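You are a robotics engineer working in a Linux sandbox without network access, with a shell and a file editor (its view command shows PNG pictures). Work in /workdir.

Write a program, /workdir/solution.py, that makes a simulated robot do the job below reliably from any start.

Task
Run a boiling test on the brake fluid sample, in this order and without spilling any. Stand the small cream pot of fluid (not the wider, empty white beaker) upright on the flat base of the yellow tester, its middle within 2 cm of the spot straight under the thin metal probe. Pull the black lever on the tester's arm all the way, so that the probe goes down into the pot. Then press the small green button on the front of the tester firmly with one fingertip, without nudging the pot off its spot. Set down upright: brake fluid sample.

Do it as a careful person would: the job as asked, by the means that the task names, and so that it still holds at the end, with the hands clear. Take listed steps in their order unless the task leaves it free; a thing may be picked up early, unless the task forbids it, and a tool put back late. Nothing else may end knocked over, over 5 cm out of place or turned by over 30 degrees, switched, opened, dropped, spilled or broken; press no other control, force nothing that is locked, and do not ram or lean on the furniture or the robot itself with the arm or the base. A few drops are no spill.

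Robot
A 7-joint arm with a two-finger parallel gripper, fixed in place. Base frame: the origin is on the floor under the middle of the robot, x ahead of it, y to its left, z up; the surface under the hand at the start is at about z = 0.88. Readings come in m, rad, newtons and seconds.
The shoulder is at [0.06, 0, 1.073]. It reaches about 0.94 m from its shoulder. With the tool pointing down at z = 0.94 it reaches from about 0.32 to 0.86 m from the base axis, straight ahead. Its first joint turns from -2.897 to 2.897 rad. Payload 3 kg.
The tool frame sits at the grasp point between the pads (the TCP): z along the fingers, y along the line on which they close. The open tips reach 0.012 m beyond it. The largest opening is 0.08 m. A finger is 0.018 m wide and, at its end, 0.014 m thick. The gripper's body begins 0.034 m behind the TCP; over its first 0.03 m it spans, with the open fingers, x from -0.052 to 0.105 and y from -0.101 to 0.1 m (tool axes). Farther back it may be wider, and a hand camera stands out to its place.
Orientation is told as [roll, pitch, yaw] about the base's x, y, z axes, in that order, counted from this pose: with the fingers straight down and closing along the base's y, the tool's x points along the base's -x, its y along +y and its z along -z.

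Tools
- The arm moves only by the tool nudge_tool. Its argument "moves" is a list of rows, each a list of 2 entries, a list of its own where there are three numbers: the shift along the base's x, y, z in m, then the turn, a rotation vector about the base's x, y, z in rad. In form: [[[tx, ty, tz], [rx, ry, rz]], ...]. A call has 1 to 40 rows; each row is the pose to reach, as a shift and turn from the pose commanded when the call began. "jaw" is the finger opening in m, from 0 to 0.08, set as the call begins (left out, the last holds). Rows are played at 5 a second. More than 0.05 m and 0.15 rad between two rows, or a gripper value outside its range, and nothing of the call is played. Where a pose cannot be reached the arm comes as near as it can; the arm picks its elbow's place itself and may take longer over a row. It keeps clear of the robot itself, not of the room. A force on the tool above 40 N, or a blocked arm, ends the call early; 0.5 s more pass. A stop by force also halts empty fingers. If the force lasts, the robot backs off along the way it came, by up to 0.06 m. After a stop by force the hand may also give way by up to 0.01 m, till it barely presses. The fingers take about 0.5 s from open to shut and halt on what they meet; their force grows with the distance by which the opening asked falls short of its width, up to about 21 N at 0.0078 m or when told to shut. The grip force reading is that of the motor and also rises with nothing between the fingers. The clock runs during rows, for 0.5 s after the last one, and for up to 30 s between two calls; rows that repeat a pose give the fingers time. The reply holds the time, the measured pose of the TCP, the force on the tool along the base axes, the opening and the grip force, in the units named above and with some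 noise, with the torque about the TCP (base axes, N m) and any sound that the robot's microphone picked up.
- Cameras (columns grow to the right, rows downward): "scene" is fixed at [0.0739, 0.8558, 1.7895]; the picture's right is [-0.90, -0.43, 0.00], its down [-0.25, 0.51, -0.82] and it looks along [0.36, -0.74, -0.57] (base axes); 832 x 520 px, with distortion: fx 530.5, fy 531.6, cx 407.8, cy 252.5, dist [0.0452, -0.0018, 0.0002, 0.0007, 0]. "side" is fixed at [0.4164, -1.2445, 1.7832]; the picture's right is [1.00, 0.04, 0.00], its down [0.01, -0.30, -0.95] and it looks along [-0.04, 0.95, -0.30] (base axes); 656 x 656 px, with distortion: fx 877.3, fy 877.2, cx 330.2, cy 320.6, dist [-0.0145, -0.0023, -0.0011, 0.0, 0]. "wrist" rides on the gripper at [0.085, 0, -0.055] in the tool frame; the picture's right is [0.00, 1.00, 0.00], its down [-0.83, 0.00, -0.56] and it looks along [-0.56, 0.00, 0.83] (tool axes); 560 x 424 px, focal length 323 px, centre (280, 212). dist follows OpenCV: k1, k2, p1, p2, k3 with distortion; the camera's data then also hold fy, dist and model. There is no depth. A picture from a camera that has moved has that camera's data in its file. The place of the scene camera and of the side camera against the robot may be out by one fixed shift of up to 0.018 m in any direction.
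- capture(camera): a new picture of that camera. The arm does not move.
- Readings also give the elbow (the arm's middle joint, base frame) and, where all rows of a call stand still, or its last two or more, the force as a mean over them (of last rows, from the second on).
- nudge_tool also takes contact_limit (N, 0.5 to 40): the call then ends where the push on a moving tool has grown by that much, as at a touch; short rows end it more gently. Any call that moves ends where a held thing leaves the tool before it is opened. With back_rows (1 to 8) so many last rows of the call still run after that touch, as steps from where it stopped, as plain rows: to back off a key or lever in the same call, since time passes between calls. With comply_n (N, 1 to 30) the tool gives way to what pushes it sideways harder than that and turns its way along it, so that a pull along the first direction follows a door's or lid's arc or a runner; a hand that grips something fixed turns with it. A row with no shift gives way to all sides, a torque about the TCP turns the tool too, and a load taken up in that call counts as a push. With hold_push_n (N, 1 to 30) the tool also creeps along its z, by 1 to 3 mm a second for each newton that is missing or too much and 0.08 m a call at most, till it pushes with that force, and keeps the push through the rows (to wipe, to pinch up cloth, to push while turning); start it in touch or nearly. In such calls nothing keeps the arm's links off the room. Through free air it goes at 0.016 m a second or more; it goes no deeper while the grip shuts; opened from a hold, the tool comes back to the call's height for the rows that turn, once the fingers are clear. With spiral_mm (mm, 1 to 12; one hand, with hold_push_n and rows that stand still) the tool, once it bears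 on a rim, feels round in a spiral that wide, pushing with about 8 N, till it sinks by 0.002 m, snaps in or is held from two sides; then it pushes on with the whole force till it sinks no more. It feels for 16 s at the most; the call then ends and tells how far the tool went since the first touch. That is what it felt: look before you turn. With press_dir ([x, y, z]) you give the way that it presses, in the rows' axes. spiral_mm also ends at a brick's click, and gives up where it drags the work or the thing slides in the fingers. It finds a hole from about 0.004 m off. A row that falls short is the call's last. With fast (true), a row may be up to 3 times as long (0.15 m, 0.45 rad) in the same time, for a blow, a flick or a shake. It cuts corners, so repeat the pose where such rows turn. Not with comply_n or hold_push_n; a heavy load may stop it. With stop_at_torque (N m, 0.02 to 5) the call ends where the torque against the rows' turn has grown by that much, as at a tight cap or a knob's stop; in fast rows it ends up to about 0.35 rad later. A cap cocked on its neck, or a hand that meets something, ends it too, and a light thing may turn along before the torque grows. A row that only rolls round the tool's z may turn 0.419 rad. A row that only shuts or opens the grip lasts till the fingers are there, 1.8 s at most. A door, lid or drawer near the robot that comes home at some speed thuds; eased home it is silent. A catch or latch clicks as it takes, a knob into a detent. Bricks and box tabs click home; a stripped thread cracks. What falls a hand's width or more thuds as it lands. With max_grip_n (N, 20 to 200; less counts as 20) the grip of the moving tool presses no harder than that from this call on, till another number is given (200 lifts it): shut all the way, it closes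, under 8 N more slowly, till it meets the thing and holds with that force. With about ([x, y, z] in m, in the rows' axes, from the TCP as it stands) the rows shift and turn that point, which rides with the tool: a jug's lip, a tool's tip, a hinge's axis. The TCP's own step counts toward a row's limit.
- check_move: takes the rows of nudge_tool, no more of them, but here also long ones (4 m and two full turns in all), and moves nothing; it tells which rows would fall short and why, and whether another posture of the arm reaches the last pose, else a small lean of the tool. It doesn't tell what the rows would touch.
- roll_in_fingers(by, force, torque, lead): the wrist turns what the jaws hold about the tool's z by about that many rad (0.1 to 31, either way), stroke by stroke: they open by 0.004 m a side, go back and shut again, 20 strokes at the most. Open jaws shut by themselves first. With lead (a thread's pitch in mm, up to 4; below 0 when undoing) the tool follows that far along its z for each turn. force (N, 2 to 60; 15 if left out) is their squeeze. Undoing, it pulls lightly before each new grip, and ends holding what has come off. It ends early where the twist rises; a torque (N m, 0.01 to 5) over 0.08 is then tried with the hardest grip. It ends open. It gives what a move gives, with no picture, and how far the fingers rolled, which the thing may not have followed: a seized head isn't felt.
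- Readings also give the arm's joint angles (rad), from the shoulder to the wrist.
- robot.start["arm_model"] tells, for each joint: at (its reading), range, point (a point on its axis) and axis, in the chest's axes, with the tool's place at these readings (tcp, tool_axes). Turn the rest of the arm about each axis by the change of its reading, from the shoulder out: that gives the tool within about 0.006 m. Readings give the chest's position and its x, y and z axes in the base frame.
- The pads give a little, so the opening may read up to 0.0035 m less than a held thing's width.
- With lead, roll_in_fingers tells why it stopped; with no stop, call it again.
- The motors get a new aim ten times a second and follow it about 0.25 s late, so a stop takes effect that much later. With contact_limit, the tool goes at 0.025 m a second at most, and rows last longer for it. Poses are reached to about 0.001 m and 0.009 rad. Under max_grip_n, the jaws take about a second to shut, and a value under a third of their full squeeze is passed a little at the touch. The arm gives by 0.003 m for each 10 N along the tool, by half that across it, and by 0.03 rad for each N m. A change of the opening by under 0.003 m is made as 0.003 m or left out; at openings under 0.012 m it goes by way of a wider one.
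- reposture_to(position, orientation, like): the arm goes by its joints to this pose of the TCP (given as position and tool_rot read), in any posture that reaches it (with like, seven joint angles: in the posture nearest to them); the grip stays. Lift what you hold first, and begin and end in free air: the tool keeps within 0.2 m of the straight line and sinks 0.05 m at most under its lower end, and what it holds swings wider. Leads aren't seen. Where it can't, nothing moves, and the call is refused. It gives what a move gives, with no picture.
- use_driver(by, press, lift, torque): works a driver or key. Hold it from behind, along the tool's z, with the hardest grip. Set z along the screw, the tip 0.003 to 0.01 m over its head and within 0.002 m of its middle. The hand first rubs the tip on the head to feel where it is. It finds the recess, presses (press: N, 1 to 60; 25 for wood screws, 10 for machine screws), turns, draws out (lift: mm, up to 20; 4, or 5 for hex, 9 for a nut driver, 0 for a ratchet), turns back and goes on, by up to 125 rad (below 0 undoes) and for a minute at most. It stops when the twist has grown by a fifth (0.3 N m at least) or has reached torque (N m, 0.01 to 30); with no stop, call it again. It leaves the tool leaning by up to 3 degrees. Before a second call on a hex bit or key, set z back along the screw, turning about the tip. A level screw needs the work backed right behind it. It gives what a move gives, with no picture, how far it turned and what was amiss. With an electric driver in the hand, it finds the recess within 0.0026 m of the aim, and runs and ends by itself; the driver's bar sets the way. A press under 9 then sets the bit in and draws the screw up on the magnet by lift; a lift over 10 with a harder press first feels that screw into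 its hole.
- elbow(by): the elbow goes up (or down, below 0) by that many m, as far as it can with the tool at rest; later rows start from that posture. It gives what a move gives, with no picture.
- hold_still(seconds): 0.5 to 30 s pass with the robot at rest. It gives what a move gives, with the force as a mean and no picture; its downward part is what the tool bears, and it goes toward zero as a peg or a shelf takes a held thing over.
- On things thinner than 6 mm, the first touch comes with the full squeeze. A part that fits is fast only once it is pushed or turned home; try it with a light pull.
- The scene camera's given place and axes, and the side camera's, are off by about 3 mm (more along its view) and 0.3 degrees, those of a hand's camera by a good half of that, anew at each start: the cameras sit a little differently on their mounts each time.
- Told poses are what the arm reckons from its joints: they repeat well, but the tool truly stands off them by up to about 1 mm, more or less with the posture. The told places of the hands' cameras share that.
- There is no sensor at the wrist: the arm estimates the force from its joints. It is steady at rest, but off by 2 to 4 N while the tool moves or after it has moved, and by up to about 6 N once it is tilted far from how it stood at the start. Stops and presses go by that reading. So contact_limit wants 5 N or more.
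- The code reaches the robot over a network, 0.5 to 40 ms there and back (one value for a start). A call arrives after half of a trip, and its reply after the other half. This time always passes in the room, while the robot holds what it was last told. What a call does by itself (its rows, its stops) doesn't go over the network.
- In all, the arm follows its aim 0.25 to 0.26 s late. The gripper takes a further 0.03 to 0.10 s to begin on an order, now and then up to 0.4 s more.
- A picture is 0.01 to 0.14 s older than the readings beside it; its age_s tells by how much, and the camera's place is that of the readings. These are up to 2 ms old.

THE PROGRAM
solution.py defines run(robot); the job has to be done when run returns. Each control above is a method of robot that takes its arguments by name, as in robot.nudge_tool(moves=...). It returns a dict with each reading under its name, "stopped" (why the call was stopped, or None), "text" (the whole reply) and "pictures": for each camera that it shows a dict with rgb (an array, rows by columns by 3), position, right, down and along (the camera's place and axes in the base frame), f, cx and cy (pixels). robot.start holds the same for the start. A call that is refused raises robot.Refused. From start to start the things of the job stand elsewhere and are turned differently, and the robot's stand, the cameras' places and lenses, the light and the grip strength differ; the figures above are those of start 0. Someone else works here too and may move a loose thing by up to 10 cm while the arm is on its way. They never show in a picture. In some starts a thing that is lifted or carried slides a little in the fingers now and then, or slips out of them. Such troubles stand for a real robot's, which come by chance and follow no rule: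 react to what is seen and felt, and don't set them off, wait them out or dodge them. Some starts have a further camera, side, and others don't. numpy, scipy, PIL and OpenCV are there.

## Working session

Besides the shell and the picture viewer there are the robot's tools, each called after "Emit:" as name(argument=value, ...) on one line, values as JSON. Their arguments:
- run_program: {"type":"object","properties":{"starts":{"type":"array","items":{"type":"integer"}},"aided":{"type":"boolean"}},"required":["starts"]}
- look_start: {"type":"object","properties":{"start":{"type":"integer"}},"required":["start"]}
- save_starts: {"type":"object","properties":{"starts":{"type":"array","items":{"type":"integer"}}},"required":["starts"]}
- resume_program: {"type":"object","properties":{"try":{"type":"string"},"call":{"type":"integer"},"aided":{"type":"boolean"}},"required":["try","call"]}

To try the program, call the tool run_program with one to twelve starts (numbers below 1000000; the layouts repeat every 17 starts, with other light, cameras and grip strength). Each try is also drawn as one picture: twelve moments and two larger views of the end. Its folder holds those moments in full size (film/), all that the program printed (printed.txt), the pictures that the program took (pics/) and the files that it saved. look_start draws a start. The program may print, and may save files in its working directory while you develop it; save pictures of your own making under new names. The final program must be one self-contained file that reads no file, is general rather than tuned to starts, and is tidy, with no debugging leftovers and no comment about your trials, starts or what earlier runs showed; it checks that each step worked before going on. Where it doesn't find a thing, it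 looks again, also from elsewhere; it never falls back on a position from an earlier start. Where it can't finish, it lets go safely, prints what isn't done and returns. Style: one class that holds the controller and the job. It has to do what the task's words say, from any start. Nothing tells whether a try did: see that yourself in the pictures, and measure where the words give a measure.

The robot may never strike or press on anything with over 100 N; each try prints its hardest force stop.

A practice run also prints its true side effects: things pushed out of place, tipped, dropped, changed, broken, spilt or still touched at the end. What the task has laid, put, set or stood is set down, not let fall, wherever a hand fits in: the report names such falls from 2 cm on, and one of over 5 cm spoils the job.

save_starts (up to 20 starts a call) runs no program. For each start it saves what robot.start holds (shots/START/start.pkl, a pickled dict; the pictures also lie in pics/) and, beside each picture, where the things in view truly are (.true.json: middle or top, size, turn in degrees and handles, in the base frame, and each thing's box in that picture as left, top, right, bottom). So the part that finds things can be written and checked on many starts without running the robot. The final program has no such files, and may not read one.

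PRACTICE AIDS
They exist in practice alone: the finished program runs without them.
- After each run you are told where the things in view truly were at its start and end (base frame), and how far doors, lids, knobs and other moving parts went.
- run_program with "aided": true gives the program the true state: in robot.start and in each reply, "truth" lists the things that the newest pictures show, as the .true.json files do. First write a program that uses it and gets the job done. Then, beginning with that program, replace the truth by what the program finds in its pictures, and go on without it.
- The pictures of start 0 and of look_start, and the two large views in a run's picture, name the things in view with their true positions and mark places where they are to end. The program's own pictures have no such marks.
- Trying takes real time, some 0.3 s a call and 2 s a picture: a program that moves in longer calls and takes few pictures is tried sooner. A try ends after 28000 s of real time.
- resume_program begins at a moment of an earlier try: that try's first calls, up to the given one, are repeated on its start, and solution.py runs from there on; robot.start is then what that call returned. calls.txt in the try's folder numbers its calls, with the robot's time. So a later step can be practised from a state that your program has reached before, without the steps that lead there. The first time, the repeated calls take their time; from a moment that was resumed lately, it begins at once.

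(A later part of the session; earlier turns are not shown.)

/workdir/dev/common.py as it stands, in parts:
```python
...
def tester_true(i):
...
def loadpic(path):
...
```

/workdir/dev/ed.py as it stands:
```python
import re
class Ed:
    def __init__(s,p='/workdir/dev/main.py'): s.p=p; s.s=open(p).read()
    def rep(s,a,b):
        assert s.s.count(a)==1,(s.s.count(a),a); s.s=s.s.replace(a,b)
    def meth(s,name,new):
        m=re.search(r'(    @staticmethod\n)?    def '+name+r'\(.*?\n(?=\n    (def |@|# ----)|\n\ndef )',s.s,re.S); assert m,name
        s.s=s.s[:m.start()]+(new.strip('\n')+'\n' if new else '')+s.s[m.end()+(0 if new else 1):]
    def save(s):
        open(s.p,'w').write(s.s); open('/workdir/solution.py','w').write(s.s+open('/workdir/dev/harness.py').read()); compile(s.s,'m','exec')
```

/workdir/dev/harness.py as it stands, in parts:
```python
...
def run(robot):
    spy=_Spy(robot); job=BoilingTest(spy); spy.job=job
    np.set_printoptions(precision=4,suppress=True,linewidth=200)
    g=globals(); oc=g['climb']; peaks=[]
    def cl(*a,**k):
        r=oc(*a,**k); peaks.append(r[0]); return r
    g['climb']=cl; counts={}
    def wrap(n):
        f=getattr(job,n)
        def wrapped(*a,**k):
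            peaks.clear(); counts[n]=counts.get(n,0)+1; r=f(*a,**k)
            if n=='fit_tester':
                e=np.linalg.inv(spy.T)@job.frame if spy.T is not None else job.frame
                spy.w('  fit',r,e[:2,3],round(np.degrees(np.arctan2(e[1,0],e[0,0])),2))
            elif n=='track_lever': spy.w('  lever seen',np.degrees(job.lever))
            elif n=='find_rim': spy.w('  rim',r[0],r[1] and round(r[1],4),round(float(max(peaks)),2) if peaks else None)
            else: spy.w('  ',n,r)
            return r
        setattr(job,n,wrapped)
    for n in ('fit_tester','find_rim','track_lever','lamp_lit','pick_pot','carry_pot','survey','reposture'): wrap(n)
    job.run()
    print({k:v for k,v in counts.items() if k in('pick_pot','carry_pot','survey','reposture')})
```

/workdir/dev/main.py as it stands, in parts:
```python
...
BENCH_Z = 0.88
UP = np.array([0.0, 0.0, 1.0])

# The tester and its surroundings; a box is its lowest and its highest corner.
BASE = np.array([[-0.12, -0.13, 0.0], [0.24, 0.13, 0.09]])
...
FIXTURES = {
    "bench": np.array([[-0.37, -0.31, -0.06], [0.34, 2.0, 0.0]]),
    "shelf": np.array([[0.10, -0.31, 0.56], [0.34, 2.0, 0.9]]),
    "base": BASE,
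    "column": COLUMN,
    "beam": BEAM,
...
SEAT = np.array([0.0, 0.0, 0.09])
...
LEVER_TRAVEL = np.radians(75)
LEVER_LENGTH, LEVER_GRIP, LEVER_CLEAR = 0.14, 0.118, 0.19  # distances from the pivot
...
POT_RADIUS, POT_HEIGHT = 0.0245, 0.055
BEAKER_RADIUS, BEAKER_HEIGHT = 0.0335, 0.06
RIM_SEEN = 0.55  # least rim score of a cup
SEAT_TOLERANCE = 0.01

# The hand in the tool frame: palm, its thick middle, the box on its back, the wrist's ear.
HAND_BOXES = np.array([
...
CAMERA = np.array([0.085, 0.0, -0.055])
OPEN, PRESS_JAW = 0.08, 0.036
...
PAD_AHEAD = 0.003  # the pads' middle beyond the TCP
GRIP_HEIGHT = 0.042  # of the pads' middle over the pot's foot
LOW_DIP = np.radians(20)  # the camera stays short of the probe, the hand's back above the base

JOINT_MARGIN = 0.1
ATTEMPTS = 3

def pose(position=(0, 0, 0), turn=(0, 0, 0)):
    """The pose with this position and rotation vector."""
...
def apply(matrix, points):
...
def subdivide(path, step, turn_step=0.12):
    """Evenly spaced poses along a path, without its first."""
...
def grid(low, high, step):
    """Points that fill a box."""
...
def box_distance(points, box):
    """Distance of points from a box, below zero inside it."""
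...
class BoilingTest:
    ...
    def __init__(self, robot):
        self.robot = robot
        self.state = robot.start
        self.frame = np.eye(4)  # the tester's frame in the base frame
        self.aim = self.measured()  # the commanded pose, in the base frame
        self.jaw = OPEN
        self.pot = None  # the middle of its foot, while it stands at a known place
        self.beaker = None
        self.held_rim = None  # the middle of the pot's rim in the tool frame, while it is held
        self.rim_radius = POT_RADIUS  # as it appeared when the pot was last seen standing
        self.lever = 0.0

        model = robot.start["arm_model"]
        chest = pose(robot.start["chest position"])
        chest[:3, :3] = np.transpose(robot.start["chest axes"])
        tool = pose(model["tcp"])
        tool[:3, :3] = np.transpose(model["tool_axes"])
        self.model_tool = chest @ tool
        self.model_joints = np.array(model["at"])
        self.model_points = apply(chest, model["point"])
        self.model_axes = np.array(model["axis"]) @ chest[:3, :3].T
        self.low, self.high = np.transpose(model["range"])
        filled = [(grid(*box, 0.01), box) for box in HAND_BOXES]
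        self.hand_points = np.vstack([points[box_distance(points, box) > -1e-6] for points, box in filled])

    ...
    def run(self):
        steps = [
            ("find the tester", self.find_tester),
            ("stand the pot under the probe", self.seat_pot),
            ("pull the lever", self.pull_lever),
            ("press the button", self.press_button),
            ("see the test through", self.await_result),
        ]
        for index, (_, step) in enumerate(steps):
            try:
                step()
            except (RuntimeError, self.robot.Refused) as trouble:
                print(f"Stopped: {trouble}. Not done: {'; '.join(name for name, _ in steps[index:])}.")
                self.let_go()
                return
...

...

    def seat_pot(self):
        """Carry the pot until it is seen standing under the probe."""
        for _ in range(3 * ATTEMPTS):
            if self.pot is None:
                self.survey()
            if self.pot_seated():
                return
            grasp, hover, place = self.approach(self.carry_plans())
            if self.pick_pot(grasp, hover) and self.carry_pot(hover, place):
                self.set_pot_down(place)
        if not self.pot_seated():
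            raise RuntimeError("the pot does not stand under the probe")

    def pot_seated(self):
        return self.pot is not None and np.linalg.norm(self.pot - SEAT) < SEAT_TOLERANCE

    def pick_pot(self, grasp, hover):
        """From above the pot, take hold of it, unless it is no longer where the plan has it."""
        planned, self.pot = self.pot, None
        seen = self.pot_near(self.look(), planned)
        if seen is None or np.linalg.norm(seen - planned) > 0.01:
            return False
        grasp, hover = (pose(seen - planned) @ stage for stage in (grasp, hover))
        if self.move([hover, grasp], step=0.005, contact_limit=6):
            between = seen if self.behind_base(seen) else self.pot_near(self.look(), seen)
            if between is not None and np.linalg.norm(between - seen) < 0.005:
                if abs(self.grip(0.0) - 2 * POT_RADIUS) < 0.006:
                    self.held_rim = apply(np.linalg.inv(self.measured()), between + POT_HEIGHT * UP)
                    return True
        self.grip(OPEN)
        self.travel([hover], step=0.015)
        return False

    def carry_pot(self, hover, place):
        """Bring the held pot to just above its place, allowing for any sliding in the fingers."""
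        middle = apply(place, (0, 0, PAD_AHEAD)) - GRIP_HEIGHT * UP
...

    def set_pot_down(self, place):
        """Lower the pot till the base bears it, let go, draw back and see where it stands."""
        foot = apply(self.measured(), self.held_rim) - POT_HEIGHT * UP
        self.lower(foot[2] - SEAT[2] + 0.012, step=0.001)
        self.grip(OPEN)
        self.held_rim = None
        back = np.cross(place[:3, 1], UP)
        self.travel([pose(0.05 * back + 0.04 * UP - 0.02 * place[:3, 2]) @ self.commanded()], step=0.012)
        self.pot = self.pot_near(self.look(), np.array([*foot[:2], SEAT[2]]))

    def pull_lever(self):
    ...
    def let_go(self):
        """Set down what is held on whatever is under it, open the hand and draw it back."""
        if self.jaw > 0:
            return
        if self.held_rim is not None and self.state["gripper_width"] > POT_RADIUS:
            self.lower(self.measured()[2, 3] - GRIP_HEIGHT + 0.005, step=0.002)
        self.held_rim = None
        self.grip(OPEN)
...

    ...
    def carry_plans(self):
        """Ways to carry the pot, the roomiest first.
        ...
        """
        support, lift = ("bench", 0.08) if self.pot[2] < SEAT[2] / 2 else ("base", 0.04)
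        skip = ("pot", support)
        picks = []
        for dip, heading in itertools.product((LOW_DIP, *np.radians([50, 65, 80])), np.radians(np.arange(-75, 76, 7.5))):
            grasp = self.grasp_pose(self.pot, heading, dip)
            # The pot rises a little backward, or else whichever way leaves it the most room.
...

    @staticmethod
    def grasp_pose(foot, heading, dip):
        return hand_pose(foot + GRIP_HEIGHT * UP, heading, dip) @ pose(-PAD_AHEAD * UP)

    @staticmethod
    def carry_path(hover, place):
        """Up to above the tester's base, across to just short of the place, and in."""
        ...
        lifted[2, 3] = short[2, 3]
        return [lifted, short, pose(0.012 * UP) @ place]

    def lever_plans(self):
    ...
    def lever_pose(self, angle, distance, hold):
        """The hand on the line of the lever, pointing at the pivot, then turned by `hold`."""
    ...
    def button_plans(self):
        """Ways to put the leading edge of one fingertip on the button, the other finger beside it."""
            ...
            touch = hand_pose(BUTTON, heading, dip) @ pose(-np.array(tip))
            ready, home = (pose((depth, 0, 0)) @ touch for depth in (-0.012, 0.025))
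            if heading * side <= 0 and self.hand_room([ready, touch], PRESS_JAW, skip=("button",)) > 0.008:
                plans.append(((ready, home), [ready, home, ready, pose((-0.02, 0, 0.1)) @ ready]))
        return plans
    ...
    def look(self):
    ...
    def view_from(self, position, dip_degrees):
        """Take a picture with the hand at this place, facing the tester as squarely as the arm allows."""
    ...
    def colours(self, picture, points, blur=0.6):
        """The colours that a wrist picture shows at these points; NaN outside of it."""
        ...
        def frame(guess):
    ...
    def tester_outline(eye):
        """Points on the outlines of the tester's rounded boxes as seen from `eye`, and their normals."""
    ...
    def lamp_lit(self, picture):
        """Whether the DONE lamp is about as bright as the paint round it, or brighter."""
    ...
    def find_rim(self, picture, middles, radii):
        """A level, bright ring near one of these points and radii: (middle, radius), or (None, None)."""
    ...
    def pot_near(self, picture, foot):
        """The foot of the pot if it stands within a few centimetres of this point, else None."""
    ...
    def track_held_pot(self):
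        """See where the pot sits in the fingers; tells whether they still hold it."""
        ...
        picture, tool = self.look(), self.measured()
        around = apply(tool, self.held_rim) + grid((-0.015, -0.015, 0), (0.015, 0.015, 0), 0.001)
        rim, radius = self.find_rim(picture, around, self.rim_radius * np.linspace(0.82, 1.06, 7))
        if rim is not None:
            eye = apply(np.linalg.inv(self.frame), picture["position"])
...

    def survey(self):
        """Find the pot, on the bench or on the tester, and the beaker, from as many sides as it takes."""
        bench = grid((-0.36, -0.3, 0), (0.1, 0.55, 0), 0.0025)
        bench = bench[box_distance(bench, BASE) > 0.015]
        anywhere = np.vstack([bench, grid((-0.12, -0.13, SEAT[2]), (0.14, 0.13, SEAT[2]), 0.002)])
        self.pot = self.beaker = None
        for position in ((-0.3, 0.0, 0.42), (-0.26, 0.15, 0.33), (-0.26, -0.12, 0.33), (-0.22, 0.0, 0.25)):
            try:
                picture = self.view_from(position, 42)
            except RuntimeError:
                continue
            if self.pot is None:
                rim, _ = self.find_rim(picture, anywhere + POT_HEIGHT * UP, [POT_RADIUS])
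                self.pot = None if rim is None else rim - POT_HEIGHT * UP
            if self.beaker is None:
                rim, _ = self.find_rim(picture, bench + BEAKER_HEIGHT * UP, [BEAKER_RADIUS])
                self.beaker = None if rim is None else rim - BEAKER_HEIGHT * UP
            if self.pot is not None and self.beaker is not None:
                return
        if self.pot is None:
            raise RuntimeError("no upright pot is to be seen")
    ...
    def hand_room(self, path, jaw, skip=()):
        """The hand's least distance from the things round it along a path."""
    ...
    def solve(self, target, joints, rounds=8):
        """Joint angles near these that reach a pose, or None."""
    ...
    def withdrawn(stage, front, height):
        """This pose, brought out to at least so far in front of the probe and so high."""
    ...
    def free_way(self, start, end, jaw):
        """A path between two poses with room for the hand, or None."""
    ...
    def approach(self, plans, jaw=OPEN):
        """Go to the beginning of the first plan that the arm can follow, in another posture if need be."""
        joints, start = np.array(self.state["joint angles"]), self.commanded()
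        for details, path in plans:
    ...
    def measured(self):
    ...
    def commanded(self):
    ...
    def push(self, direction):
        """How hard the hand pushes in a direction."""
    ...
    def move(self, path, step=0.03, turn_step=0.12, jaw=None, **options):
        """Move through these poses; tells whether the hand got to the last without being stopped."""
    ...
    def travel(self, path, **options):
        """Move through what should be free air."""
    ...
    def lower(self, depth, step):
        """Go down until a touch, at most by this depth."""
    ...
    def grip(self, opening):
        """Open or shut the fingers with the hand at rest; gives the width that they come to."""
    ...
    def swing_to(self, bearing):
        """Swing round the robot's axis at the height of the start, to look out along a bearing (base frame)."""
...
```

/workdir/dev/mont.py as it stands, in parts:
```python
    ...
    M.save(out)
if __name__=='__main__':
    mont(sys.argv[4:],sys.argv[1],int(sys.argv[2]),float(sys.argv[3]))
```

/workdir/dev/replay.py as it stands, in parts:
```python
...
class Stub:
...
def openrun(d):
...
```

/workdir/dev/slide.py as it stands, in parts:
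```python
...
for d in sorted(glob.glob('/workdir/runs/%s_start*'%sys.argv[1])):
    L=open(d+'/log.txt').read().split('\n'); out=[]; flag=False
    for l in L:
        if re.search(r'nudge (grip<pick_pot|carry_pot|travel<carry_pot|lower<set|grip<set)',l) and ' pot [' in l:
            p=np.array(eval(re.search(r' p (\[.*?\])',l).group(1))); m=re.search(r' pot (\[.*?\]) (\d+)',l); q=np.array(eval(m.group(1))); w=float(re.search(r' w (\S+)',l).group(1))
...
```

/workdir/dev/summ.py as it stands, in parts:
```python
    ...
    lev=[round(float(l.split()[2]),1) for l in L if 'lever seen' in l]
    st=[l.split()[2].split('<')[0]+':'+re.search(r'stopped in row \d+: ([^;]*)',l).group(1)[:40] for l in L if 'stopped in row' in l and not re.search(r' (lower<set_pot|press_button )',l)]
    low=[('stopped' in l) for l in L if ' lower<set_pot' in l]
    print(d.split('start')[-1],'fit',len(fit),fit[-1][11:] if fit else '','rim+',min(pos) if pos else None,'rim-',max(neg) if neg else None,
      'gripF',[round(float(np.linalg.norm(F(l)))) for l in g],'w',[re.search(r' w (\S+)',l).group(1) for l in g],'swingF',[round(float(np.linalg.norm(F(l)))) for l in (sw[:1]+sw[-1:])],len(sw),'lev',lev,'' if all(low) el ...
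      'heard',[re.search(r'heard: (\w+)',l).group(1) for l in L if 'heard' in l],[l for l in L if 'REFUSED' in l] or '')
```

View /tmp/m.png

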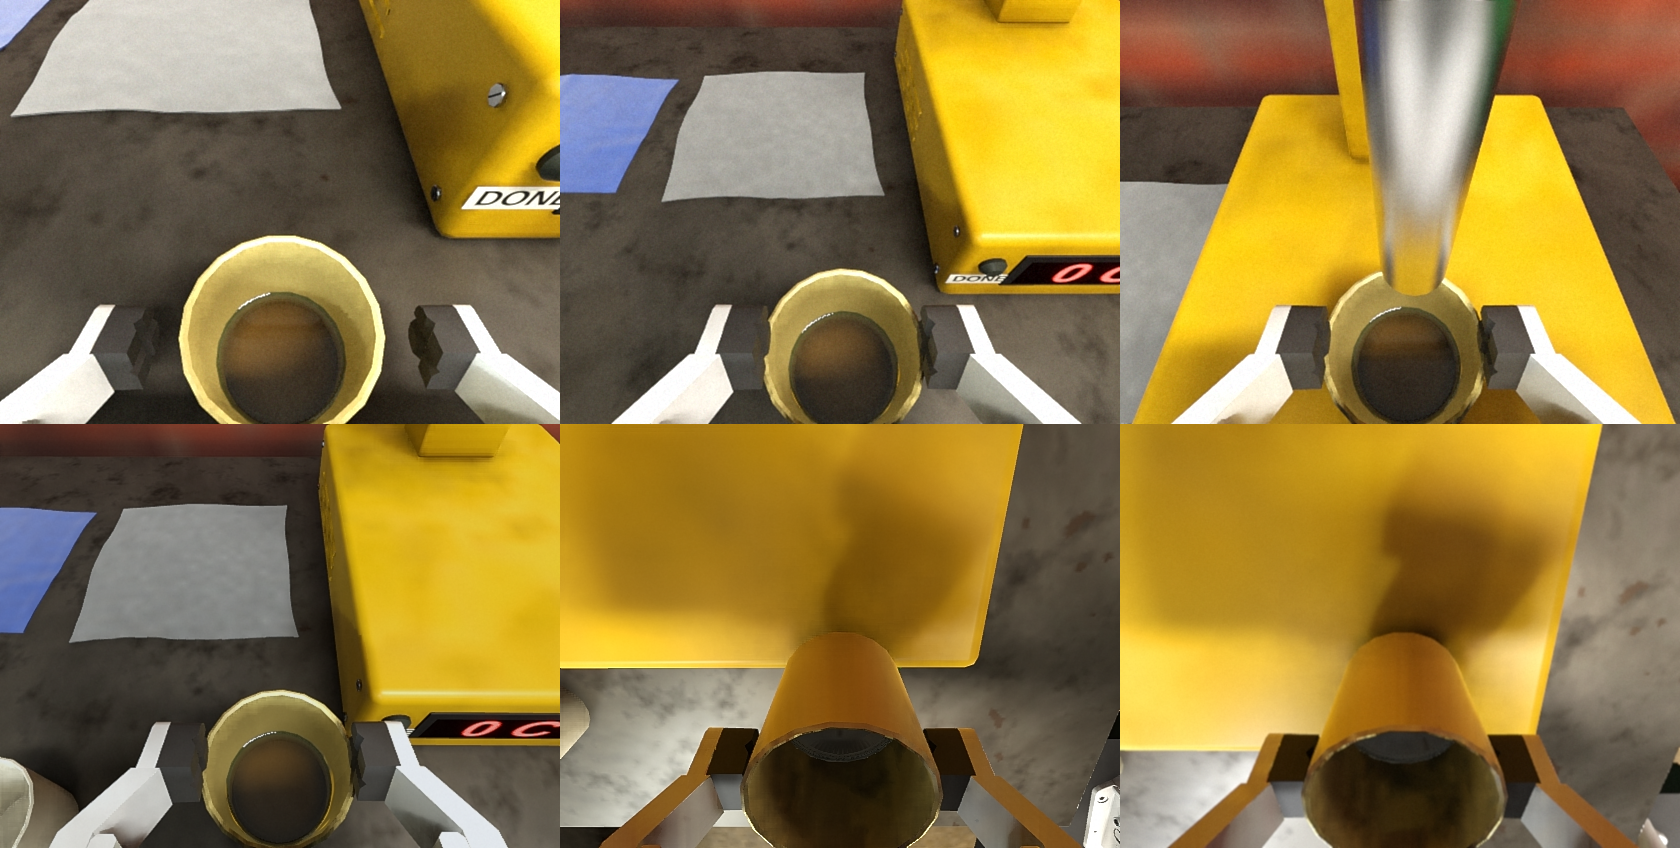

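```bash
cd /workdir && cp dev/main.py dev/main_v1.py && cat > /tmp/e.py <<'E'
import sys; sys.path.insert(0,'/workdir/dev')
from ed import Ed
e=Ed()
e.rep('''UP = np.array([0.0, 0.0, 1.0])
''','''INWARD, UP = np.array([1.0, 0.0, 0.0]), np.array([0.0, 0.0, 1.0])
''')
e.rep('''            ("press the button", self.press_button),
            ("see the test through", self.await_result),
''','''            ("start the test with the button", self.start_test),
''')
e.meth('seat_pot','''
    def seat_pot(self):
        """Carry the pot until it is seen standing under the probe."""
        for _ in range(3 * ATTEMPTS):
            if self.pot is None:
                self.survey()
            if self.pot_seated():
                return
            grasp, hover, place = self.approach(self.carry_plans())
            lifted, *onward = self.carry_path(hover, place)
            if not (self.pick_pot(grasp, hover) and self.carry_pot([lifted], grasp)):
                continue
            if self.allowance(grasp)[2] > POT_HEIGHT - GRIP_HEIGHT:
                # It hangs by its rim: put it back and grip it anew.
                onward, place = [hover, pose(SET_DOWN_GAP * UP) @ grasp], grasp
            if self.carry_pot(onward, place):
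                self.set_pot_down(place)
        if not self.pot_seated():
            raise RuntimeError("the pot does not stand under the probe")
''')
e.meth('pick_pot','''
    def pick_pot(self, grasp, hover):
        """From above the pot, take hold of it, unless things are no longer where the plan has them."""
        planned, self.pot = self.pot, None
        picture = self.look()
        seen = self.pot_near(picture, planned)
        if seen is None or np.linalg.norm(seen - planned) > 0.01 or self.beaker_moved(picture):
            return False
        grasp, hover = (pose(seen - planned) @ stage for stage in (grasp, hover))
        if self.move([hover, grasp], step=0.005, contact_limit=6):
            between = self.pot_near(self.look(), seen) if self.in_sight(seen) else seen
            if between is not None and np.linalg.norm(between - seen) < 0.005:
                if abs(self.grip(0.0) - 2 * POT_RADIUS) < 0.006:
                    self.held_rim = apply(np.linalg.inv(self.measured()), between + POT_HEIGHT * UP)
                    return True
        self.grip(OPEN)
        self.travel([hover], step=0.015)
        return False
''')
e.meth('carry_pot','''
    def carry_pot(self, path, place):
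        """Take the held pot along a path toward its place; tells whether the fingers still hold it."""
        for stage in path:
            arrived = self.move([pose(self.allowance(place)) @ stage], step=0.012, turn_step=0.06)
            if not (arrived and self.track_held_pot()):
                self.let_go()
                return False
        return True

    def allowance(self, place):
        """The shift of the hand at a place that makes up for the pot's sliding in the fingers."""
        shift = self.foot_at(place) - (apply(place, self.held_rim) - POT_HEIGHT * UP)
        ahead = np.cross(UP, place[:3, 1])
        # The hand has no room any nearer to the probe, or any lower.
        return shift - max(shift @ ahead, 0) * ahead - min(shift[2], 0) * UP
''')
e.meth('set_pot_down','''
    def set_pot_down(self, place):
        """Lower the pot till it is borne, let go, draw back and see where it stands."""
        self.touch_down(pose(self.allowance(place) - SET_DOWN_GAP * UP) @ place, step=0.001)
        self.grip(OPEN)
        self.held_rim = None
        back = np.cross(place[:3, 1], UP)
        self.travel([pose(0.05 * back + 0.04 * UP - 0.02 * place[:3, 2]) @ self.commanded()], step=0.012)
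        self.pot = self.pot_near(self.look(), self.foot_at(place))
''')
e.rep('''    @staticmethod
    def carry_path(''','''    @staticmethod
    def foot_at(grasp):
        return apply(grasp, PAD_AHEAD * UP) - GRIP_HEIGHT * UP

    @staticmethod
    def carry_path(''')
e.rep("return [lifted, short, pose(0.012 * UP) @ place]","return [lifted, short, pose(SET_DOWN_GAP * UP) @ place]")
e.rep("SEAT_TOLERANCE = 0.01\n","SEAT_TOLERANCE = 0.01\nSET_DOWN_GAP = 0.012  # from this height on the pot is lowered by feel\n")
e.meth('lower','''
    def touch_down(self, lowest, step):
        """Go down toward a pose until a touch, and make sure that it was no mere noise in the force."""
        for _ in range(2 * ATTEMPTS):
            height = self.measured()[2, 3]
            if self.move([lowest], step=step, contact_limit=5) or height - self.measured()[2, 3] < 0.001:
                return
''')
e.rep("self.lower(self.measured()[2, 3] - GRIP_HEIGHT + 0.005, step=0.002)","self.touch_down(pose((GRIP_HEIGHT - 0.005 - self.measured()[2, 3]) * UP) @ self.commanded(), step=0.002)")
e.meth('press_button','''
    def start_test(self):
        """Press the button, and see that the test runs to its end with the pot on its spot."""
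        for _ in range(ATTEMPTS):
            self.check_pot()
            self.press_button()
            if self.await_lamp():
                self.check_pot()
                return
        raise RuntimeError("the tester's DONE lamp stays dark")

    def check_pot(self):
        self.survey()
        if not self.pot_seated():
            raise RuntimeError("the pot has left its spot")

    def press_button(self):
        """Push the button with one fingertip until it clicks or resists, then firmly home."""
        ready = self.approach(self.button_plans(), jaw=PRESS_JAW)
        at_rest = self.push(INWARD)
        for depth in np.arange(0.008, PRESS_STROKE, 0.002):
            self.move([pose(depth * INWARD) @ ready], step=0.002)
            if "click" in self.state["text"] or self.push(INWARD) > at_rest + 21:
                break
        self.move([pose((depth + 0.005) * INWARD) @ ready], step=0.002)
        self.travel([ready], step=0.005)
        self.travel([pose((-0.02, 0, 0.1)) @ ready], step=0.02)
''')
e.meth('await_result','''
    def await_lamp(self):
        """Watch the tester's DONE lamp with the hand clear; tells whether it lights."""
        self.view_from((-0.26, 0.0, 0.2), 20)
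        for _ in range(6):
            self.state = self.robot.hold_still(seconds=12)
            if self.lamp_lit(self.look()):
                return True
        return False
''')
e.rep('''            ready, home = (pose((depth, 0, 0)) @ touch for depth in (-0.012, 0.025))
''','''            ready, home = (pose(depth * INWARD) @ touch for depth in (-0.012, 0.025))
''')
e.rep("plans.append(((ready, home), [ready, home,","plans.append((ready, [ready, home,")
e.rep("np.arange(0.008, PRESS_STROKE, 0.002)","np.arange(0.008, 0.033, 0.002)")
e.meth('behind_base','''
    def beaker_moved(self, picture):
        """Look for the beaker in a picture; tells whether it shows at a new place."""
        rim, _ = self.find_rim(picture, self.bench_spots + BEAKER_HEIGHT * UP, [BEAKER_RADIUS])
        if rim is None:
            return False
        before, self.beaker = self.beaker, rim - BEAKER_HEIGHT * UP
        return before is None or np.linalg.norm(self.beaker - before) > 0.01

    def in_sight(self, foot):
        """Whether the tester's base leaves the hand's camera a view of the rim of a pot at this point."""
        sight = np.linspace(apply(self.measured(), CAMERA), foot + (POT_RADIUS / 2, 0, POT_HEIGHT), 50)
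        return box_distance(sight, BASE).min() > 0
''')
e.rep('''        around = apply(tool, self.held_rim) + grid((-0.015, -0.015, 0), (0.015, 0.015, 0), 0.001)
        rim, radius = self.find_rim(picture, around, self.rim_radius * np.linspace(0.82, 1.06, 7))
''','''        around = apply(tool, self.held_rim) + grid((-0.012, -0.012, -0.027), (0.012, 0.012, 0.003), 0.0015)
        rim, radius = self.find_rim(picture, around, [self.rim_radius])
''')
e.meth('survey','''
    def survey(self):
        """Find the pot, on the bench or on the tester, and the beaker, from as many sides as it takes."""
        anywhere = np.vstack([self.bench_spots, grid((-0.12, -0.13, SEAT[2]), (0.14, 0.13, SEAT[2]), 0.002)])
        self.pot = self.beaker = None
        for position in ((-0.3, 0.0, 0.42), (-0.26, 0.15, 0.33), (-0.26, -0.12, 0.33), (-0.22, 0.0, 0.25)):
            try:
                picture = self.view_from(position, 42)
            except RuntimeError:
                continue
            if self.pot is None:
                rim, _ = self.find_rim(picture, anywhere + POT_HEIGHT * UP, [POT_RADIUS])
                self.pot = None if rim is None else rim - POT_HEIGHT * UP
            if self.beaker is None:
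                self.beaker = self.beaker_in(picture)
            if self.pot is not None and self.beaker is not None:
                return
        if self.pot is None:
            raise RuntimeError("no upright pot is to be seen")
''')
e.meth('beaker_moved','''
    def beaker_in(self, picture):
        """The foot of the beaker if it shows on the bench, else None."""
        rim, _ = self.find_rim(picture, self.bench_spots + BEAKER_HEIGHT * UP, [BEAKER_RADIUS])
        return None if rim is None else rim - BEAKER_HEIGHT * UP

    def beaker_moved(self, picture):
        seen = self.beaker_in(picture)
        return seen is not None and self.beaker is not None and np.linalg.norm(seen - self.beaker) > 0.015
''')
e.rep('''        self.lever = 0.0

''','''        self.lever = 0.0
        spots = grid((-0.36, -0.3, 0), (0.1, 0.55, 0), 0.0025)
        self.bench_spots = spots[box_distance(spots, BASE) > 0.015]  # where a cup may stand

''')
h=open('/workdir/dev/harness.py').read()
h=h.replace("'survey','reposture'): wrap","'survey','reposture','beaker_moved'): wrap").replace("if k in('pick_pot','carry_pot','survey','reposture')","if k in('pick_pot','reposture')")
open('/workdir/dev/harness.py','w').write(h)
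e.save()
E
python /tmp/e.py; cat > /tmp/a.py <<'E'
import sys,time; sys.path.insert(0,'/workdir/dev')
from replay import *
import main
peaks=[]; oc=main.climb
def cl(*a,**k):
    r=oc(*a,**k); peaks.append(r[0]); return r
main.climb=cl
hov=[];lev=[]
for d in sorted(glob.glob('/workdir/runs/01*')):
    job,T,meta=openrun(d); first=True; lastpick=-9
    for k,m in enumerate(meta):
        job.frame=m['frame']
        if 'pick_pot' in m['who'] and lastpick!=k-1:
            lastpick=k; peaks.clear(); b=job.beaker_in(loadpic(m['file'])); tr=m['truth'].get('sample beaker')
            hov.append((d[-2:],round(float(max(peaks)),2),None if b is None else (round(float(np.linalg.norm(apply(job.frame,b)[:2]-tr['centre'][:2]))*1000) if tr else b.round(3).tolist())))
        if 'pull_lever' in m['who'] and first:
            first=False; peaks.clear(); p=job.pot_near(loadpic(m['file']),SEAT); lev.append((d[-2:],round(float(max(peaks)),2),None if p is None else round(float(np.linalg.norm(p-SEAT))*1000)))
print(hov); print(lev)
E
python /tmp/a.py
```

```text
[('10', 0.77, 1), ('11', 0.47, None), ('13', 0.35, None), ('14', 0.7, 1), ('14', 0.36, None), ('15', 0.81, 2), ('16', 0.47, None), ('17', 0.34, None), ('18', 0.37, None), ('18', 0.36, None), ('25', 0.42, None), ('t4', 0.48, None), ('t5', 0.42, None), ('t6', 0.42, None), ('t6', 0.37, None), ('t6', 0.39, None), ('19', 0.33, None), ('20', 0.82, 2), ('21', 0.47, None), ('22', 0.44, None), ('23', 0.44, None), ('24', 0.37, None), ('26', 0.47, None), ('27', 0.64, 3), ('27', 0.36, None), ('28', 0.44, None), ('29', 0.72, 4), ('30', 0.42, None), ('31', 0.59, 3), ('31', 0.39, None), ('29', 0.4, None), ('29', 0.45, None), ('32', 0.78, 2), ('33', 0.45, None), ('34', 0.32, None), ('35', 0.37, None), ('35', 0.39, None), ('36', 0.33, None), ('37',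 0.78, 4), ('38', 0.36, None), ('39', 0.41, None), ('40', 0.43, None), ('41', 0.4, None), ('46', 0.37, None)]
[('10', 0.97, 3), ('11', 0.95, 5), ('13', 0.98, 1), ('14', 0.98, 1), ('15', 0.96, 5), ('16', 0.99, 3), ('17', 0.98, 3), ('18', 0.97, 2), ('25', 0.98, 3), ('t4', 0.99, 1), ('t5', 0.97, 1), ('t6', 0.98, 3), ('19', 0.97, 5), ('20', 0.97, 2), ('21', 0.96, 4), ('22', 0.99, 3), ('23', 0.98, 3), ('24', 0.97, 2), ('26', 0.98, 2), ('27', 0.96, 1), ('28', 0.97, 1), ('29', 0.0, None), ('30', 0.98, 1), ('31', 0.97, 4), ('29', 0.0, None), ('32', 0.97, 1), ('33', 0.98, 5), ('34', 0.98, 2), ('35', 0.99, 2), ('36', 0.98, 1), ('37', 0.97, 4), ('38', 0.97, 4), ('39', 0.91, 3), ('40', 0.96, 5), ('41', 0.98, 3), ('46', 0.0, None)]
```

```bash
cd /workdir && cat > /tmp/e.py <<'E'
import sys; sys.path.insert(0,'/workdir/dev')
from ed import Ed
e=Ed()
e.rep("CAMERA = np.array([0.085, 0.0, -0.055])\n","")
e.meth('in_sight','''
    def pot_gone(self, foot, tolerance):
        """Whether this point is in the camera's view, not behind the tester's base, and the pot is not there."""
        picture = self.look()
        sight = np.linspace(self.eye(picture), foot + (POT_RADIUS / 2, 0, POT_HEIGHT), 50)
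        if box_distance(sight, BASE).min() < 0 or np.isnan(self.colours(picture, sight[-1])).any():
            return False
        seen = self.pot_near(picture, foot)
        return seen is None or np.linalg.norm(seen - foot) > tolerance
''')
e.rep('''    @staticmethod
    def project(''','''    def eye(self, picture):
        return apply(np.linalg.inv(self.frame), picture["position"])

    @staticmethod
    def project(''')
e.rep('self.tester_outline(apply(np.linalg.inv(self.frame), picture["position"]))','self.tester_outline(self.eye(picture))')
e.rep('eye = apply(np.linalg.inv(self.frame), picture["position"])','eye = self.eye(picture)')
e.rep('''        if self.move([hover, grasp], step=0.005, contact_limit=6):
            between = self.pot_near(self.look(), seen) if self.in_sight(seen) else seen
            if between is not None and np.linalg.norm(between - seen) < 0.005:
                if abs(self.grip(0.0) - 2 * POT_RADIUS) < 0.006:
                    self.held_rim = apply(np.linalg.inv(self.measured()), between + POT_HEIGHT * UP)
                    return True
''','''        if self.feel_toward(grasp, step=0.005, force=6) and not self.pot_gone(seen, 0.005):
            if abs(self.grip(0.0) - 2 * POT_RADIUS) < 0.006:
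                self.held_rim = apply(np.linalg.inv(self.measured()), seen + POT_HEIGHT * UP)
                return True
''')
e.rep('''for stage in (grasp, hover))
''','''for stage in (grasp, hover))
        self.travel([hover])
''')
e.meth('touch_down','''
    def feel_toward(self, goal, step, force=5):
        """Move gently to a pose; tells whether it was reached. A touch counts only if it is felt again at once."""
        for _ in range(2 * ATTEMPTS):
            before = self.measured()[:3, 3]
            if self.move([goal], step=step, contact_limit=force):
                return True
            if np.linalg.norm(self.measured()[:3, 3] - before) < 0.001:
                break
        return False
''')
e.s=e.s.replace("self.touch_down(","self.feel_toward(")
e.rep("self.feel_toward(grasp, step=0.005, force=6)","self.move([hover, grasp], step=0.005, contact_limit=6)")
e.rep("        self.travel([hover])\n","")
e.meth('feel_toward','''
    def touch_down(self, lowest, step):
        """Go down toward a pose until a touch; the force is noisy, so it counts only once the hand gets no lower."""
        for _ in range(2 * ATTEMPTS):
            height = self.measured()[2, 3]
            if self.move([lowest], step=step, contact_limit=5) or height - self.measured()[2, 3] < 0.001:
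                return
''')
e.s=e.s.replace("self.feel_toward(","self.touch_down(")
e.rep('''        for _ in range(ATTEMPTS):
            hold = self.approach(self.lever_plans())
''','''        for attempt in range(ATTEMPTS):
            hold = self.approach(self.lever_plans())
            if attempt == 0 and self.pot_gone(self.pot, SEAT_TOLERANCE):
                self.pot = None
                self.seat_pot()
                continue
''')
e.rep("def find_rim(self, picture, middles, radii):","def find_rim(self, picture, middles, radius, least=RIM_SEEN):")
e.rep('near one of these points and radii: (middle, radius)','of about this radius near one of these points: (middle, radius)')
e.rep("rings = np.vstack([np.insert(middles, 3, radius, axis=1) for radius in radii])","rings = np.insert(middles, 3, radius, axis=1)")
e.rep("if best > RIM_SEEN and 0.92 * min(radii) < ring[3] < 1.08 * max(radii):","if best > least and abs(ring[3] / radius - 1) < 0.1:")
e.rep("POT_RADIUS * np.array([0.97, 1.03])","POT_RADIUS")
e.rep("[self.rim_radius])","self.rim_radius)"); e.rep("[POT_RADIUS])","POT_RADIUS)")
e.rep("POT_RADIUS, POT_HEIGHT = 0.0245, 0.055","POT_RADIUS, POT_HEIGHT = 0.025, 0.055")
e.rep("def beaker_in(self, picture):","def beaker_in(self, picture, least=RIM_SEEN):"); e.rep("[BEAKER_RADIUS])","BEAKER_RADIUS, least)")
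e.rep("seen = self.beaker_in(picture)\n","seen = self.beaker_in(picture, RIM_SURE)\n")
e.rep("RIM_SEEN = 0.55  # least rim score of a cup","RIM_SEEN, RIM_SURE = 0.55, 0.68  # rim scores from which a cup counts as seen, and as certain")
e.save()
E
python /tmp/e.py; cat > /tmp/a.py <<'E'
import sys,time; sys.path.insert(0,'/workdir/dev')
from replay import *
import main
peaks=[]; oc=main.climb
def cl(*a,**k):
    r=oc(*a,**k); peaks.append(r[0]); return r
main.climb=cl
near=[];held=[]
for d in sorted(glob.glob('/workdir/runs/01*')):
    job,T,meta=openrun(d)
    for k,m in enumerate(meta):
        job.frame=m['frame']; tr=m['truth'].get('brake fluid sample pot')
        if not tr: continue
        foot=apply(np.linalg.inv(job.frame),tr['centre'])-0.0275*UP; peaks.clear()
        if any(w in m['who'] for w in('pick_pot','set_pot','await')):
            foot[2]=0 if foot[2]<0.04 else 0.09
            p=job.pot_near(loadpic(m['file']),foot+np.append(np.random.uniform(-.01,.01,2),0))
            near.append((round(float(max(peaks)),2),d[-11:],k,None if p is None else round(float(np.linalg.norm(p-foot))*1000)))
        if 'track' in m['who']:
            pic=loadpic(m['file']); r,dn,al=(np.array(pic[x]) for x in('right','down','along'))
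            tool=np.eye(4); z=-0.56*dn+0.83*al; z/=np.linalg.norm(z); tool[:3,:3]=np.c_[np.cross(r,z),r,z]; tool[:3,3]=pic['position']-tool[:3,:3]@[0.085,0,-0.055]
            tool=np.linalg.inv(job.frame)@tool
            job.measured=lambda:tool; job.look=lambda:pic; job.state={'gripper_width':0.049}
            job.held_rim=apply(np.linalg.inv(tool),job.foot_at(tool)+POT_HEIGHT*UP); t=time.time()
            job.track_held_pot(); est=apply(tool,job.held_rim)-POT_HEIGHT*UP
            held.append((round(float(np.linalg.norm(est-foot))*1000,1),d[-11:],k,((est-foot)*1000).round().tolist(),'sunk',round((job.foot_at(tool)-foot)[2]*1000),round(float(max(peaks)),2)))
print(len(near),sorted(near)[:8],max(n[3] or 0 for n in near)); print(len(held))
for h in sorted(held)[::-1][:10]: print(h)
for h in held:
    if h[5]>8: print(h)
E
python /tmp/a.py
```

```text
231 [(0.82, '011_start27', 5, 5), (0.87, '010_start18', 16, 2), (0.88, '010_start18', 17, 2), (0.88, '011_start27', 19, 2), (0.89, '010_start18', 18, 2), (0.89, '011_start27', 20, 2), (0.89, '011_start27', 21, 2), (0.9, '011_start24', 14, 1)] 9
144
(391.7, '012_start40', 11, [-47.0, -53.0, 385.0], 'sunk', 385, 0.31)
(391.4, '012_start36', 10, [-45.0, -52.0, 385.0], 'sunk', 385, 0.29)
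(391.3, '012_start39', 10, [-42.0, -53.0, 385.0], 'sunk', 385, 0.42)
(391.2, '012_start34', 10, [-44.0, -52.0, 385.0], 'sunk', 385, 0.28)
(390.7, '012_start32', 10, [-43.0, -52.0, 385.0], 'sunk', 385, 0.33)
(390.6, '012_start41', 10, [-42.0, -51.0, 385.0], 'sunk', 385, 0.32)
(390.6, '012_start37', 10, [-44.0, -52.0, 385.0], 'sunk', 385, 0.31)
(390.4, '012_start38', 10, [-40.0, -51.0, 385.0], 'sunk', 385, 0.34)
(390.4, '012_start33', 10, [-41.0, -51.0, 385.0], 'sunk', 385, 0.3)
(390.2, '012_start46', 10, [-44.0, -53.0, 384.0], 'sunk', 384, 0.53)
(5.1, '011_start23', 7, [1.0, -1.0, -5.0], 'sunk', 23, 0.81)
(4.2, '011_start23', 8, [-0.0, -1.0, -4.0], 'sunk', 23, 0.82)
(4.8, '011_start23', 9, [-1.0, -0.0, -5.0], 'sunk', 23, 0.66)
(389.9, '012_start29', 13, [-44.0, -51.0, 384.0], 'sunk', 384, 0.55)
(237.4, '012_start29', 14, [-144.0, -51.0, 182.0], 'sunk', 182, 0.43)
(390.7, '012_start32', 10, [-43.0, -52.0, 385.0], 'sunk', 385, 0.33)
(237.0, '012_start32', 11, [-143.0, -52.0, 182.0], 'sunk', 182, 0.28)
(390.4, '012_start33', 10, [-41.0, -51.0, 385.0], 'sunk', 385, 0.3)
(237.7, '012_start33', 11, [-143.0, -51.0, 183.0], 'sunk', 183, 0.23)
(391.2, '012_start34', 10, [-44.0, -52.0, 385.0], 'sunk', 385, 0.28)
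(238.4, '012_start34', 11, [-145.0, -52.0, 182.0], 'sunk', 182, 0.25)
(390.2, '012_start35', 16, [-44.0, -52.0, 384.0], 'sunk', 384, 0.32)
(237.4, '012_start35', 17, [-144.0, -53.0, 181.0], 'sunk', 181, 0.25)
(391.4, '012_start36', 10, [-45.0, -52.0, 385.0], 'sunk', 385, 0.29)
(238.3, '012_start36', 11, [-145.0, -52.0, 182.0], 'sunk', 182, 0.25)
(390.6, '012_start37', 10, [-44.0, -52.0, 385.0], 'sunk', 385, 0.31)
(237.4, '012_start37', 11, [-144.0, -52.0, 181.0], 'sunk', 181, 0.23)
(4.0, '012_start38', 6, [3.0, 2.0, -3.0], 'sunk', 24, 0.79)
(4.6, '012_start38', 7, [3.0, 2.0, -3.0], 'sunk', 23, 0.79)
(4.7, '012_start38', 8, [3.0, 1.0, -3.0], 'sunk', 23, 0.67)
(390.4, '012_start38', 10, [-40.0, -51.0, 385.0], 'sunk', 385, 0.34)
(236.7, '012_start38', 11, [-141.0, -51.0, 183.0], 'sunk', 183, 0.24)
(391.3, '012_start39', 10, [-42.0, -53.0, 385.0], 'sunk', 385, 0.42)
(239.9, '012_start39', 11, [-144.0, -53.0, 184.0], 'sunk', 184, 0.29)
(391.7, '012_start40', 11, [-47.0, -53.0, 385.0], 'sunk', 385, 0.31)
(238.6, '012_start40', 12, [-147.0, -53.0, 180.0], 'sunk', 180, 0.24)
(390.6, '012_start41', 10, [-42.0, -51.0, 385.0], 'sunk', 385, 0.32)
(237.9, '012_start41', 11, [-142.0, -52.0, 184.0], 'sunk', 184, 0.25)
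(390.2, '012_start46', 10, [-44.0, -53.0, 384.0], 'sunk', 384, 0.53)
(237.8, '012_start46', 11, [-144.0, -52.0, 182.0], 'sunk', 182, 0.42)
```

```bash
cd /workdir && sed -i "s/if 'track' in/if 'track_held' in/; s/if h\[5\]>8: print(h)/pass/; s/\[::-1\]\[:10\]/[::-1][:5]/" /tmp/a.py && python /tmp/a.py; nproc; cat > dev/kin.py <<'E'
import sys,time,os; os.environ['OMP_NUM_THREADS']='1'; os.environ['OPENBLAS_NUM_THREADS']='1'; sys.path.insert(0,'/workdir/dev')
from replay import *
import re
LAY={}
for d in sorted(glob.glob('/workdir/runs/009*')+glob.glob('/workdir/runs/01[012]*')):
    t=open(d+'/log.txt').read(); f=lambda z: np.array([float(x) for x in re.search(r'rim \[\s*(\S+)\s+(\S+)\s+%s\s*\]'%z,t).groups()]+[0])
    LAY[int(d.split('start')[-1])%17]=(f('0.055'),f('0.06'))
class Kin(BoilingTest):
    def setup(s,T):
        s.state=dict(s.state); s.q=np.array(s.state['joint angles']); s.T=T; s.rep=0; s.minroom=1
    def look(s): return None
    def in_reach(s,path): return True
    def move(s,path,step=0.03,turn_step=0.12,jaw=None,**o):
        if jaw is not None: s.jaw=jaw
        for p in subdivide([s.commanded(),*path],0.03,0.12):
            q=s.solve(p,s.q,20)
            if q is None: return False
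            s.q=q; s.aim=s.frame@p; s.state['joint angles']=q
        return True
    def reposture(s,target,posture):
        start=s.commanded(); way=s.free_way(start,s.withdrawn(start,0.3,0.4),s.jaw)
        if way is None: return False
        s.move(way[1:])
        if s.hand_room([s.commanded()]*2,s.jaw)<0.08: return False
        s.q=posture; s.state['joint angles']=posture; s.aim=s.frame@target; s.rep+=1; return True
def trial(seed):
    rng=np.random.default_rng(seed); i=seed%57; o,y=tester_true(i); T=pose((*o[:2],0.88),y*UP)
    pot,bk=LAY[i%17]; R=float(sys.argv[2])
    while True:
        a=rng.uniform(0,2*np.pi); sh=rng.uniform(0.01,R)*np.array([np.cos(a),np.sin(a),0]); p,b=(pot+sh,bk) if rng.random()<0.8 else (pot,bk+sh)
        ok=lambda c,r: min(box_distance(c+0.05*UP,FIXTURES[n]) for n in('base','button','panel'))>r+0.001 and c[0]>-0.34
        if ok(p,0.026) and ok(b,0.035) and np.linalg.norm(p-b)>0.066: break
    j=Kin(Stub(i)); j.setup(T); c=apply(T,(0.06,0,0)); j.swing_to(np.arctan2(c[1],c[0])); j.frame=T; stage='view'; n=0; tm=0
    try:
        j.view_from((-0.28,0,0.24),18); j.view_from((-0.125,0,0.2),40); j.view_from((-0.3,0,0.42),42)
        if b[1]>0.4: j.view_from((-0.26,0.15,0.33),42)
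        j.pot,j.beaker=p,b
        while not j.pot_seated():
            n+=1; stage='carry%d'%n
            if n>3: raise RuntimeError('loops')
            t=time.time(); grasp,hover,place=j.approach(j.carry_plans()); tm=max(tm,time.time()-t)
            j.travel([grasp,*j.carry_path(hover,place),place]); back=np.cross(place[:3,1],UP)
            j.travel([pose(0.05*back+0.04*UP-0.02*place[:3,2])@place]); j.pot=j.foot_at(place)
        stage='lever'; hold=j.approach(j.lever_plans())
        j.travel([j.lever_pose(a,LEVER_GRIP,hold) for a in np.linspace(0,LEVER_TRAVEL,9)]+[j.lever_pose(LEVER_TRAVEL,LEVER_CLEAR,hold)]); j.lever=LEVER_TRAVEL
        stage='button'; j.view_from((-0.3,0,0.42),42)
        if b[1]>0.4: j.view_from((-0.26,0.15,0.33),42)
        ready=j.approach(j.button_plans(),jaw=PRESS_JAW); j.travel([pose((-0.02,0,0.1))@ready]); j.view_from((-0.26,0,0.2),20); j.view_from((-0.3,0,0.42),42)
    except RuntimeError as e: return (False,i%17,p[:2].round(3),b[:2].round(3),stage,str(e),len(j.carry_plans()) if 'carry' in stage else None,round(float(np.linalg.norm(p-b)),3))
    return (True,i%17,n,j.rep,tm)
if __name__=='__main__':
    from multiprocessing import Pool
    from collections import Counter
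    res=Pool(os.cpu_count()).map(trial,range(int(sys.argv[1])),1)
    for r in res:
        if not r[0]: print(*r[1:])
    print(Counter((r[2],r[3]) for r in res if r[0]),max(r[4] for r in res if r[0]),sum(r[0] for r in res),len(res))
E
time timeout 560 python dev/kin.py 228 0.1
```

```text
231 [(0.82, '011_start27', 5, 5), (0.87, '010_start18', 16, 2), (0.88, '010_start18', 17, 2), (0.89, '010_start18', 18, 2), (0.89, '011_start27', 19, 2), (0.89, '011_start27', 20, 2), (0.89, '011_start27', 21, 2), (0.9, '011_start24', 14, 1)] 8
120
(5.8, '011_start27', 7, [-6.0, -0.0, -1.0], 'sunk', 1, 0.71)
(5.7, '011_start27', 6, [-5.0, 3.0, -0.0], 'sunk', 1, 0.87)
(5.3, '011_start27', 8, [-5.0, 1.0, -0.0], 'sunk', 1, 0.72)
(4.7, '012_start38', 8, [3.0, 1.0, -3.0], 'sunk', 23, 0.67)
(4.6, '012_start38', 7, [3.0, 2.0, -3.0], 'sunk', 23, 0.79)
2
Still running in the background as job /tmp/bash_jobs.1000/f9c135a33f14 (pid 3564).
```

```bash
cd /workdir && tail -n +9 /tmp/bash_jobs.1000/f9c135a33f14/stdout; cat /tmp/bash_jobs.1000/f9c135a33f14/stderr; cat > /tmp/p.py <<'E'
import sys; sys.path.insert(0,'/workdir/dev'); sys.argv=['',1,0.1]
import kin,cProfile,pstats,time
pr=cProfile.Profile(); pr.enable()
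for s in (0,1,14):
    t=time.time(); print(kin.trial(s),time.time()-t)
pr.disable(); pstats.Stats(pr).sort_stats('cumtime').print_stats(14)
E
python /tmp/p.py | cut -c1-140
```

```text
Counter({(1, 0): 204, (2, 0): 16, (1, 1): 4, (2, 1): 3, (3, 0): 1}) 21.91616725921631 228 228

real	7m1.932s
user	13m37.290s
sys	0m2.641s
(True, 0, 1, 0, 2.23480224609375) 4.060809135437012
(True, 1, 1, 1, 2.310900926589966) 4.7616705894470215
(True, 14, 1, 0, 2.17961049079895) 3.871676445007324
         1795010 function calls (1794982 primitive calls) in 12.694 seconds

   Ordered by: cumulative time
   List reduced from 296 to 14 due to restriction <14>

   ncalls  tottime  percall  cumtime  percall filename:lineno(function)
        3    0.003    0.001   12.694    4.231 /workdir/dev/kin.py:26(trial)
      784    0.085    0.000    9.634    0.012 /workdir/dev/main.py:652(hand_room)
     1613    0.066    0.000    8.684    0.005 /workdir/dev/main.py:640(distance)
    15559    1.883    0.000    7.249    0.000 /workdir/dev/main.py:109(box_distance)
        3    0.025    0.008    6.267    2.089 /workdir/dev/main.py:354(carry_plans)
     4973    0.007    0.000    5.808    0.001 {built-in method builtins.min}
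      756    0.005    0.000    5.801    0.008 /workdir/dev/main.py:369(<genexpr>)
    68150    5.527    0.000    5.527    0.000 {method 'reduce' of 'numpy.ufunc' objects}
       27    0.001    0.000    4.267    0.158 /workdir/dev/main.py:735(approach)
    22057    0.031    0.000    3.451    0.000 {method 'max' of 'numpy.ndarray' objects}
     3405    0.619    0.000    2.626    0.001 /workdir/dev/main.py:115(cylinder_distance)
       18    0.001    0.000    2.408    0.134 /workdir/dev/main.py:435(view_from)
```

```bash
cd /workdir && cat > /tmp/e.py <<'E'
import sys; sys.path.insert(0,'/workdir/dev')
from ed import Ed
e=Ed()
e.rep('''        support, lift = ("bench", 0.08) if self.pot[2] < SEAT[2] / 2 else ("base", 0.04)
        skip = ("pot", support)
        picks = []
        for dip, heading in itertools.product((LOW_DIP, *np.radians([50, 65, 80])), np.radians(np.arange(-75, 76, 7.5))):
''','''        if self.pot[2] < SEAT[2] / 2:
            skip, lift, dips = ("pot", "bench"), 0.08, (LOW_DIP, *STEEP_DIPS)
        else:
            skip, lift, dips = ("pot", "base"), 0.04, (LOW_DIP,)
        picks = []
        for dip, heading in itertools.product(dips, np.radians(np.arange(-75, 76, 7.5))):
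''')
e.rep('''above the base

JOINT''','''above the base
STEEP_DIPS = np.radians([50, 65, 80])

JOINT''')
e.save()
s=open('/workdir/dev/summ.py').read()
s=s.replace("lower<set_pot","touch_down<set_pot").replace("'lev',lev,","'lev',lev,'btnF',[round(float(np.linalg.norm(F(l)))) for l in L if 'nudge press_button' in l][-2:],'td',len(low),")
open('/workdir/dev/summ.py','w').write(s)
s=open('/workdir/dev/slide.py').read().replace("lower<set","touch_down<set"); open('/workdir/dev/slide.py','w').write(s)
E
python /tmp/e.py
```

```text
(no output)
```

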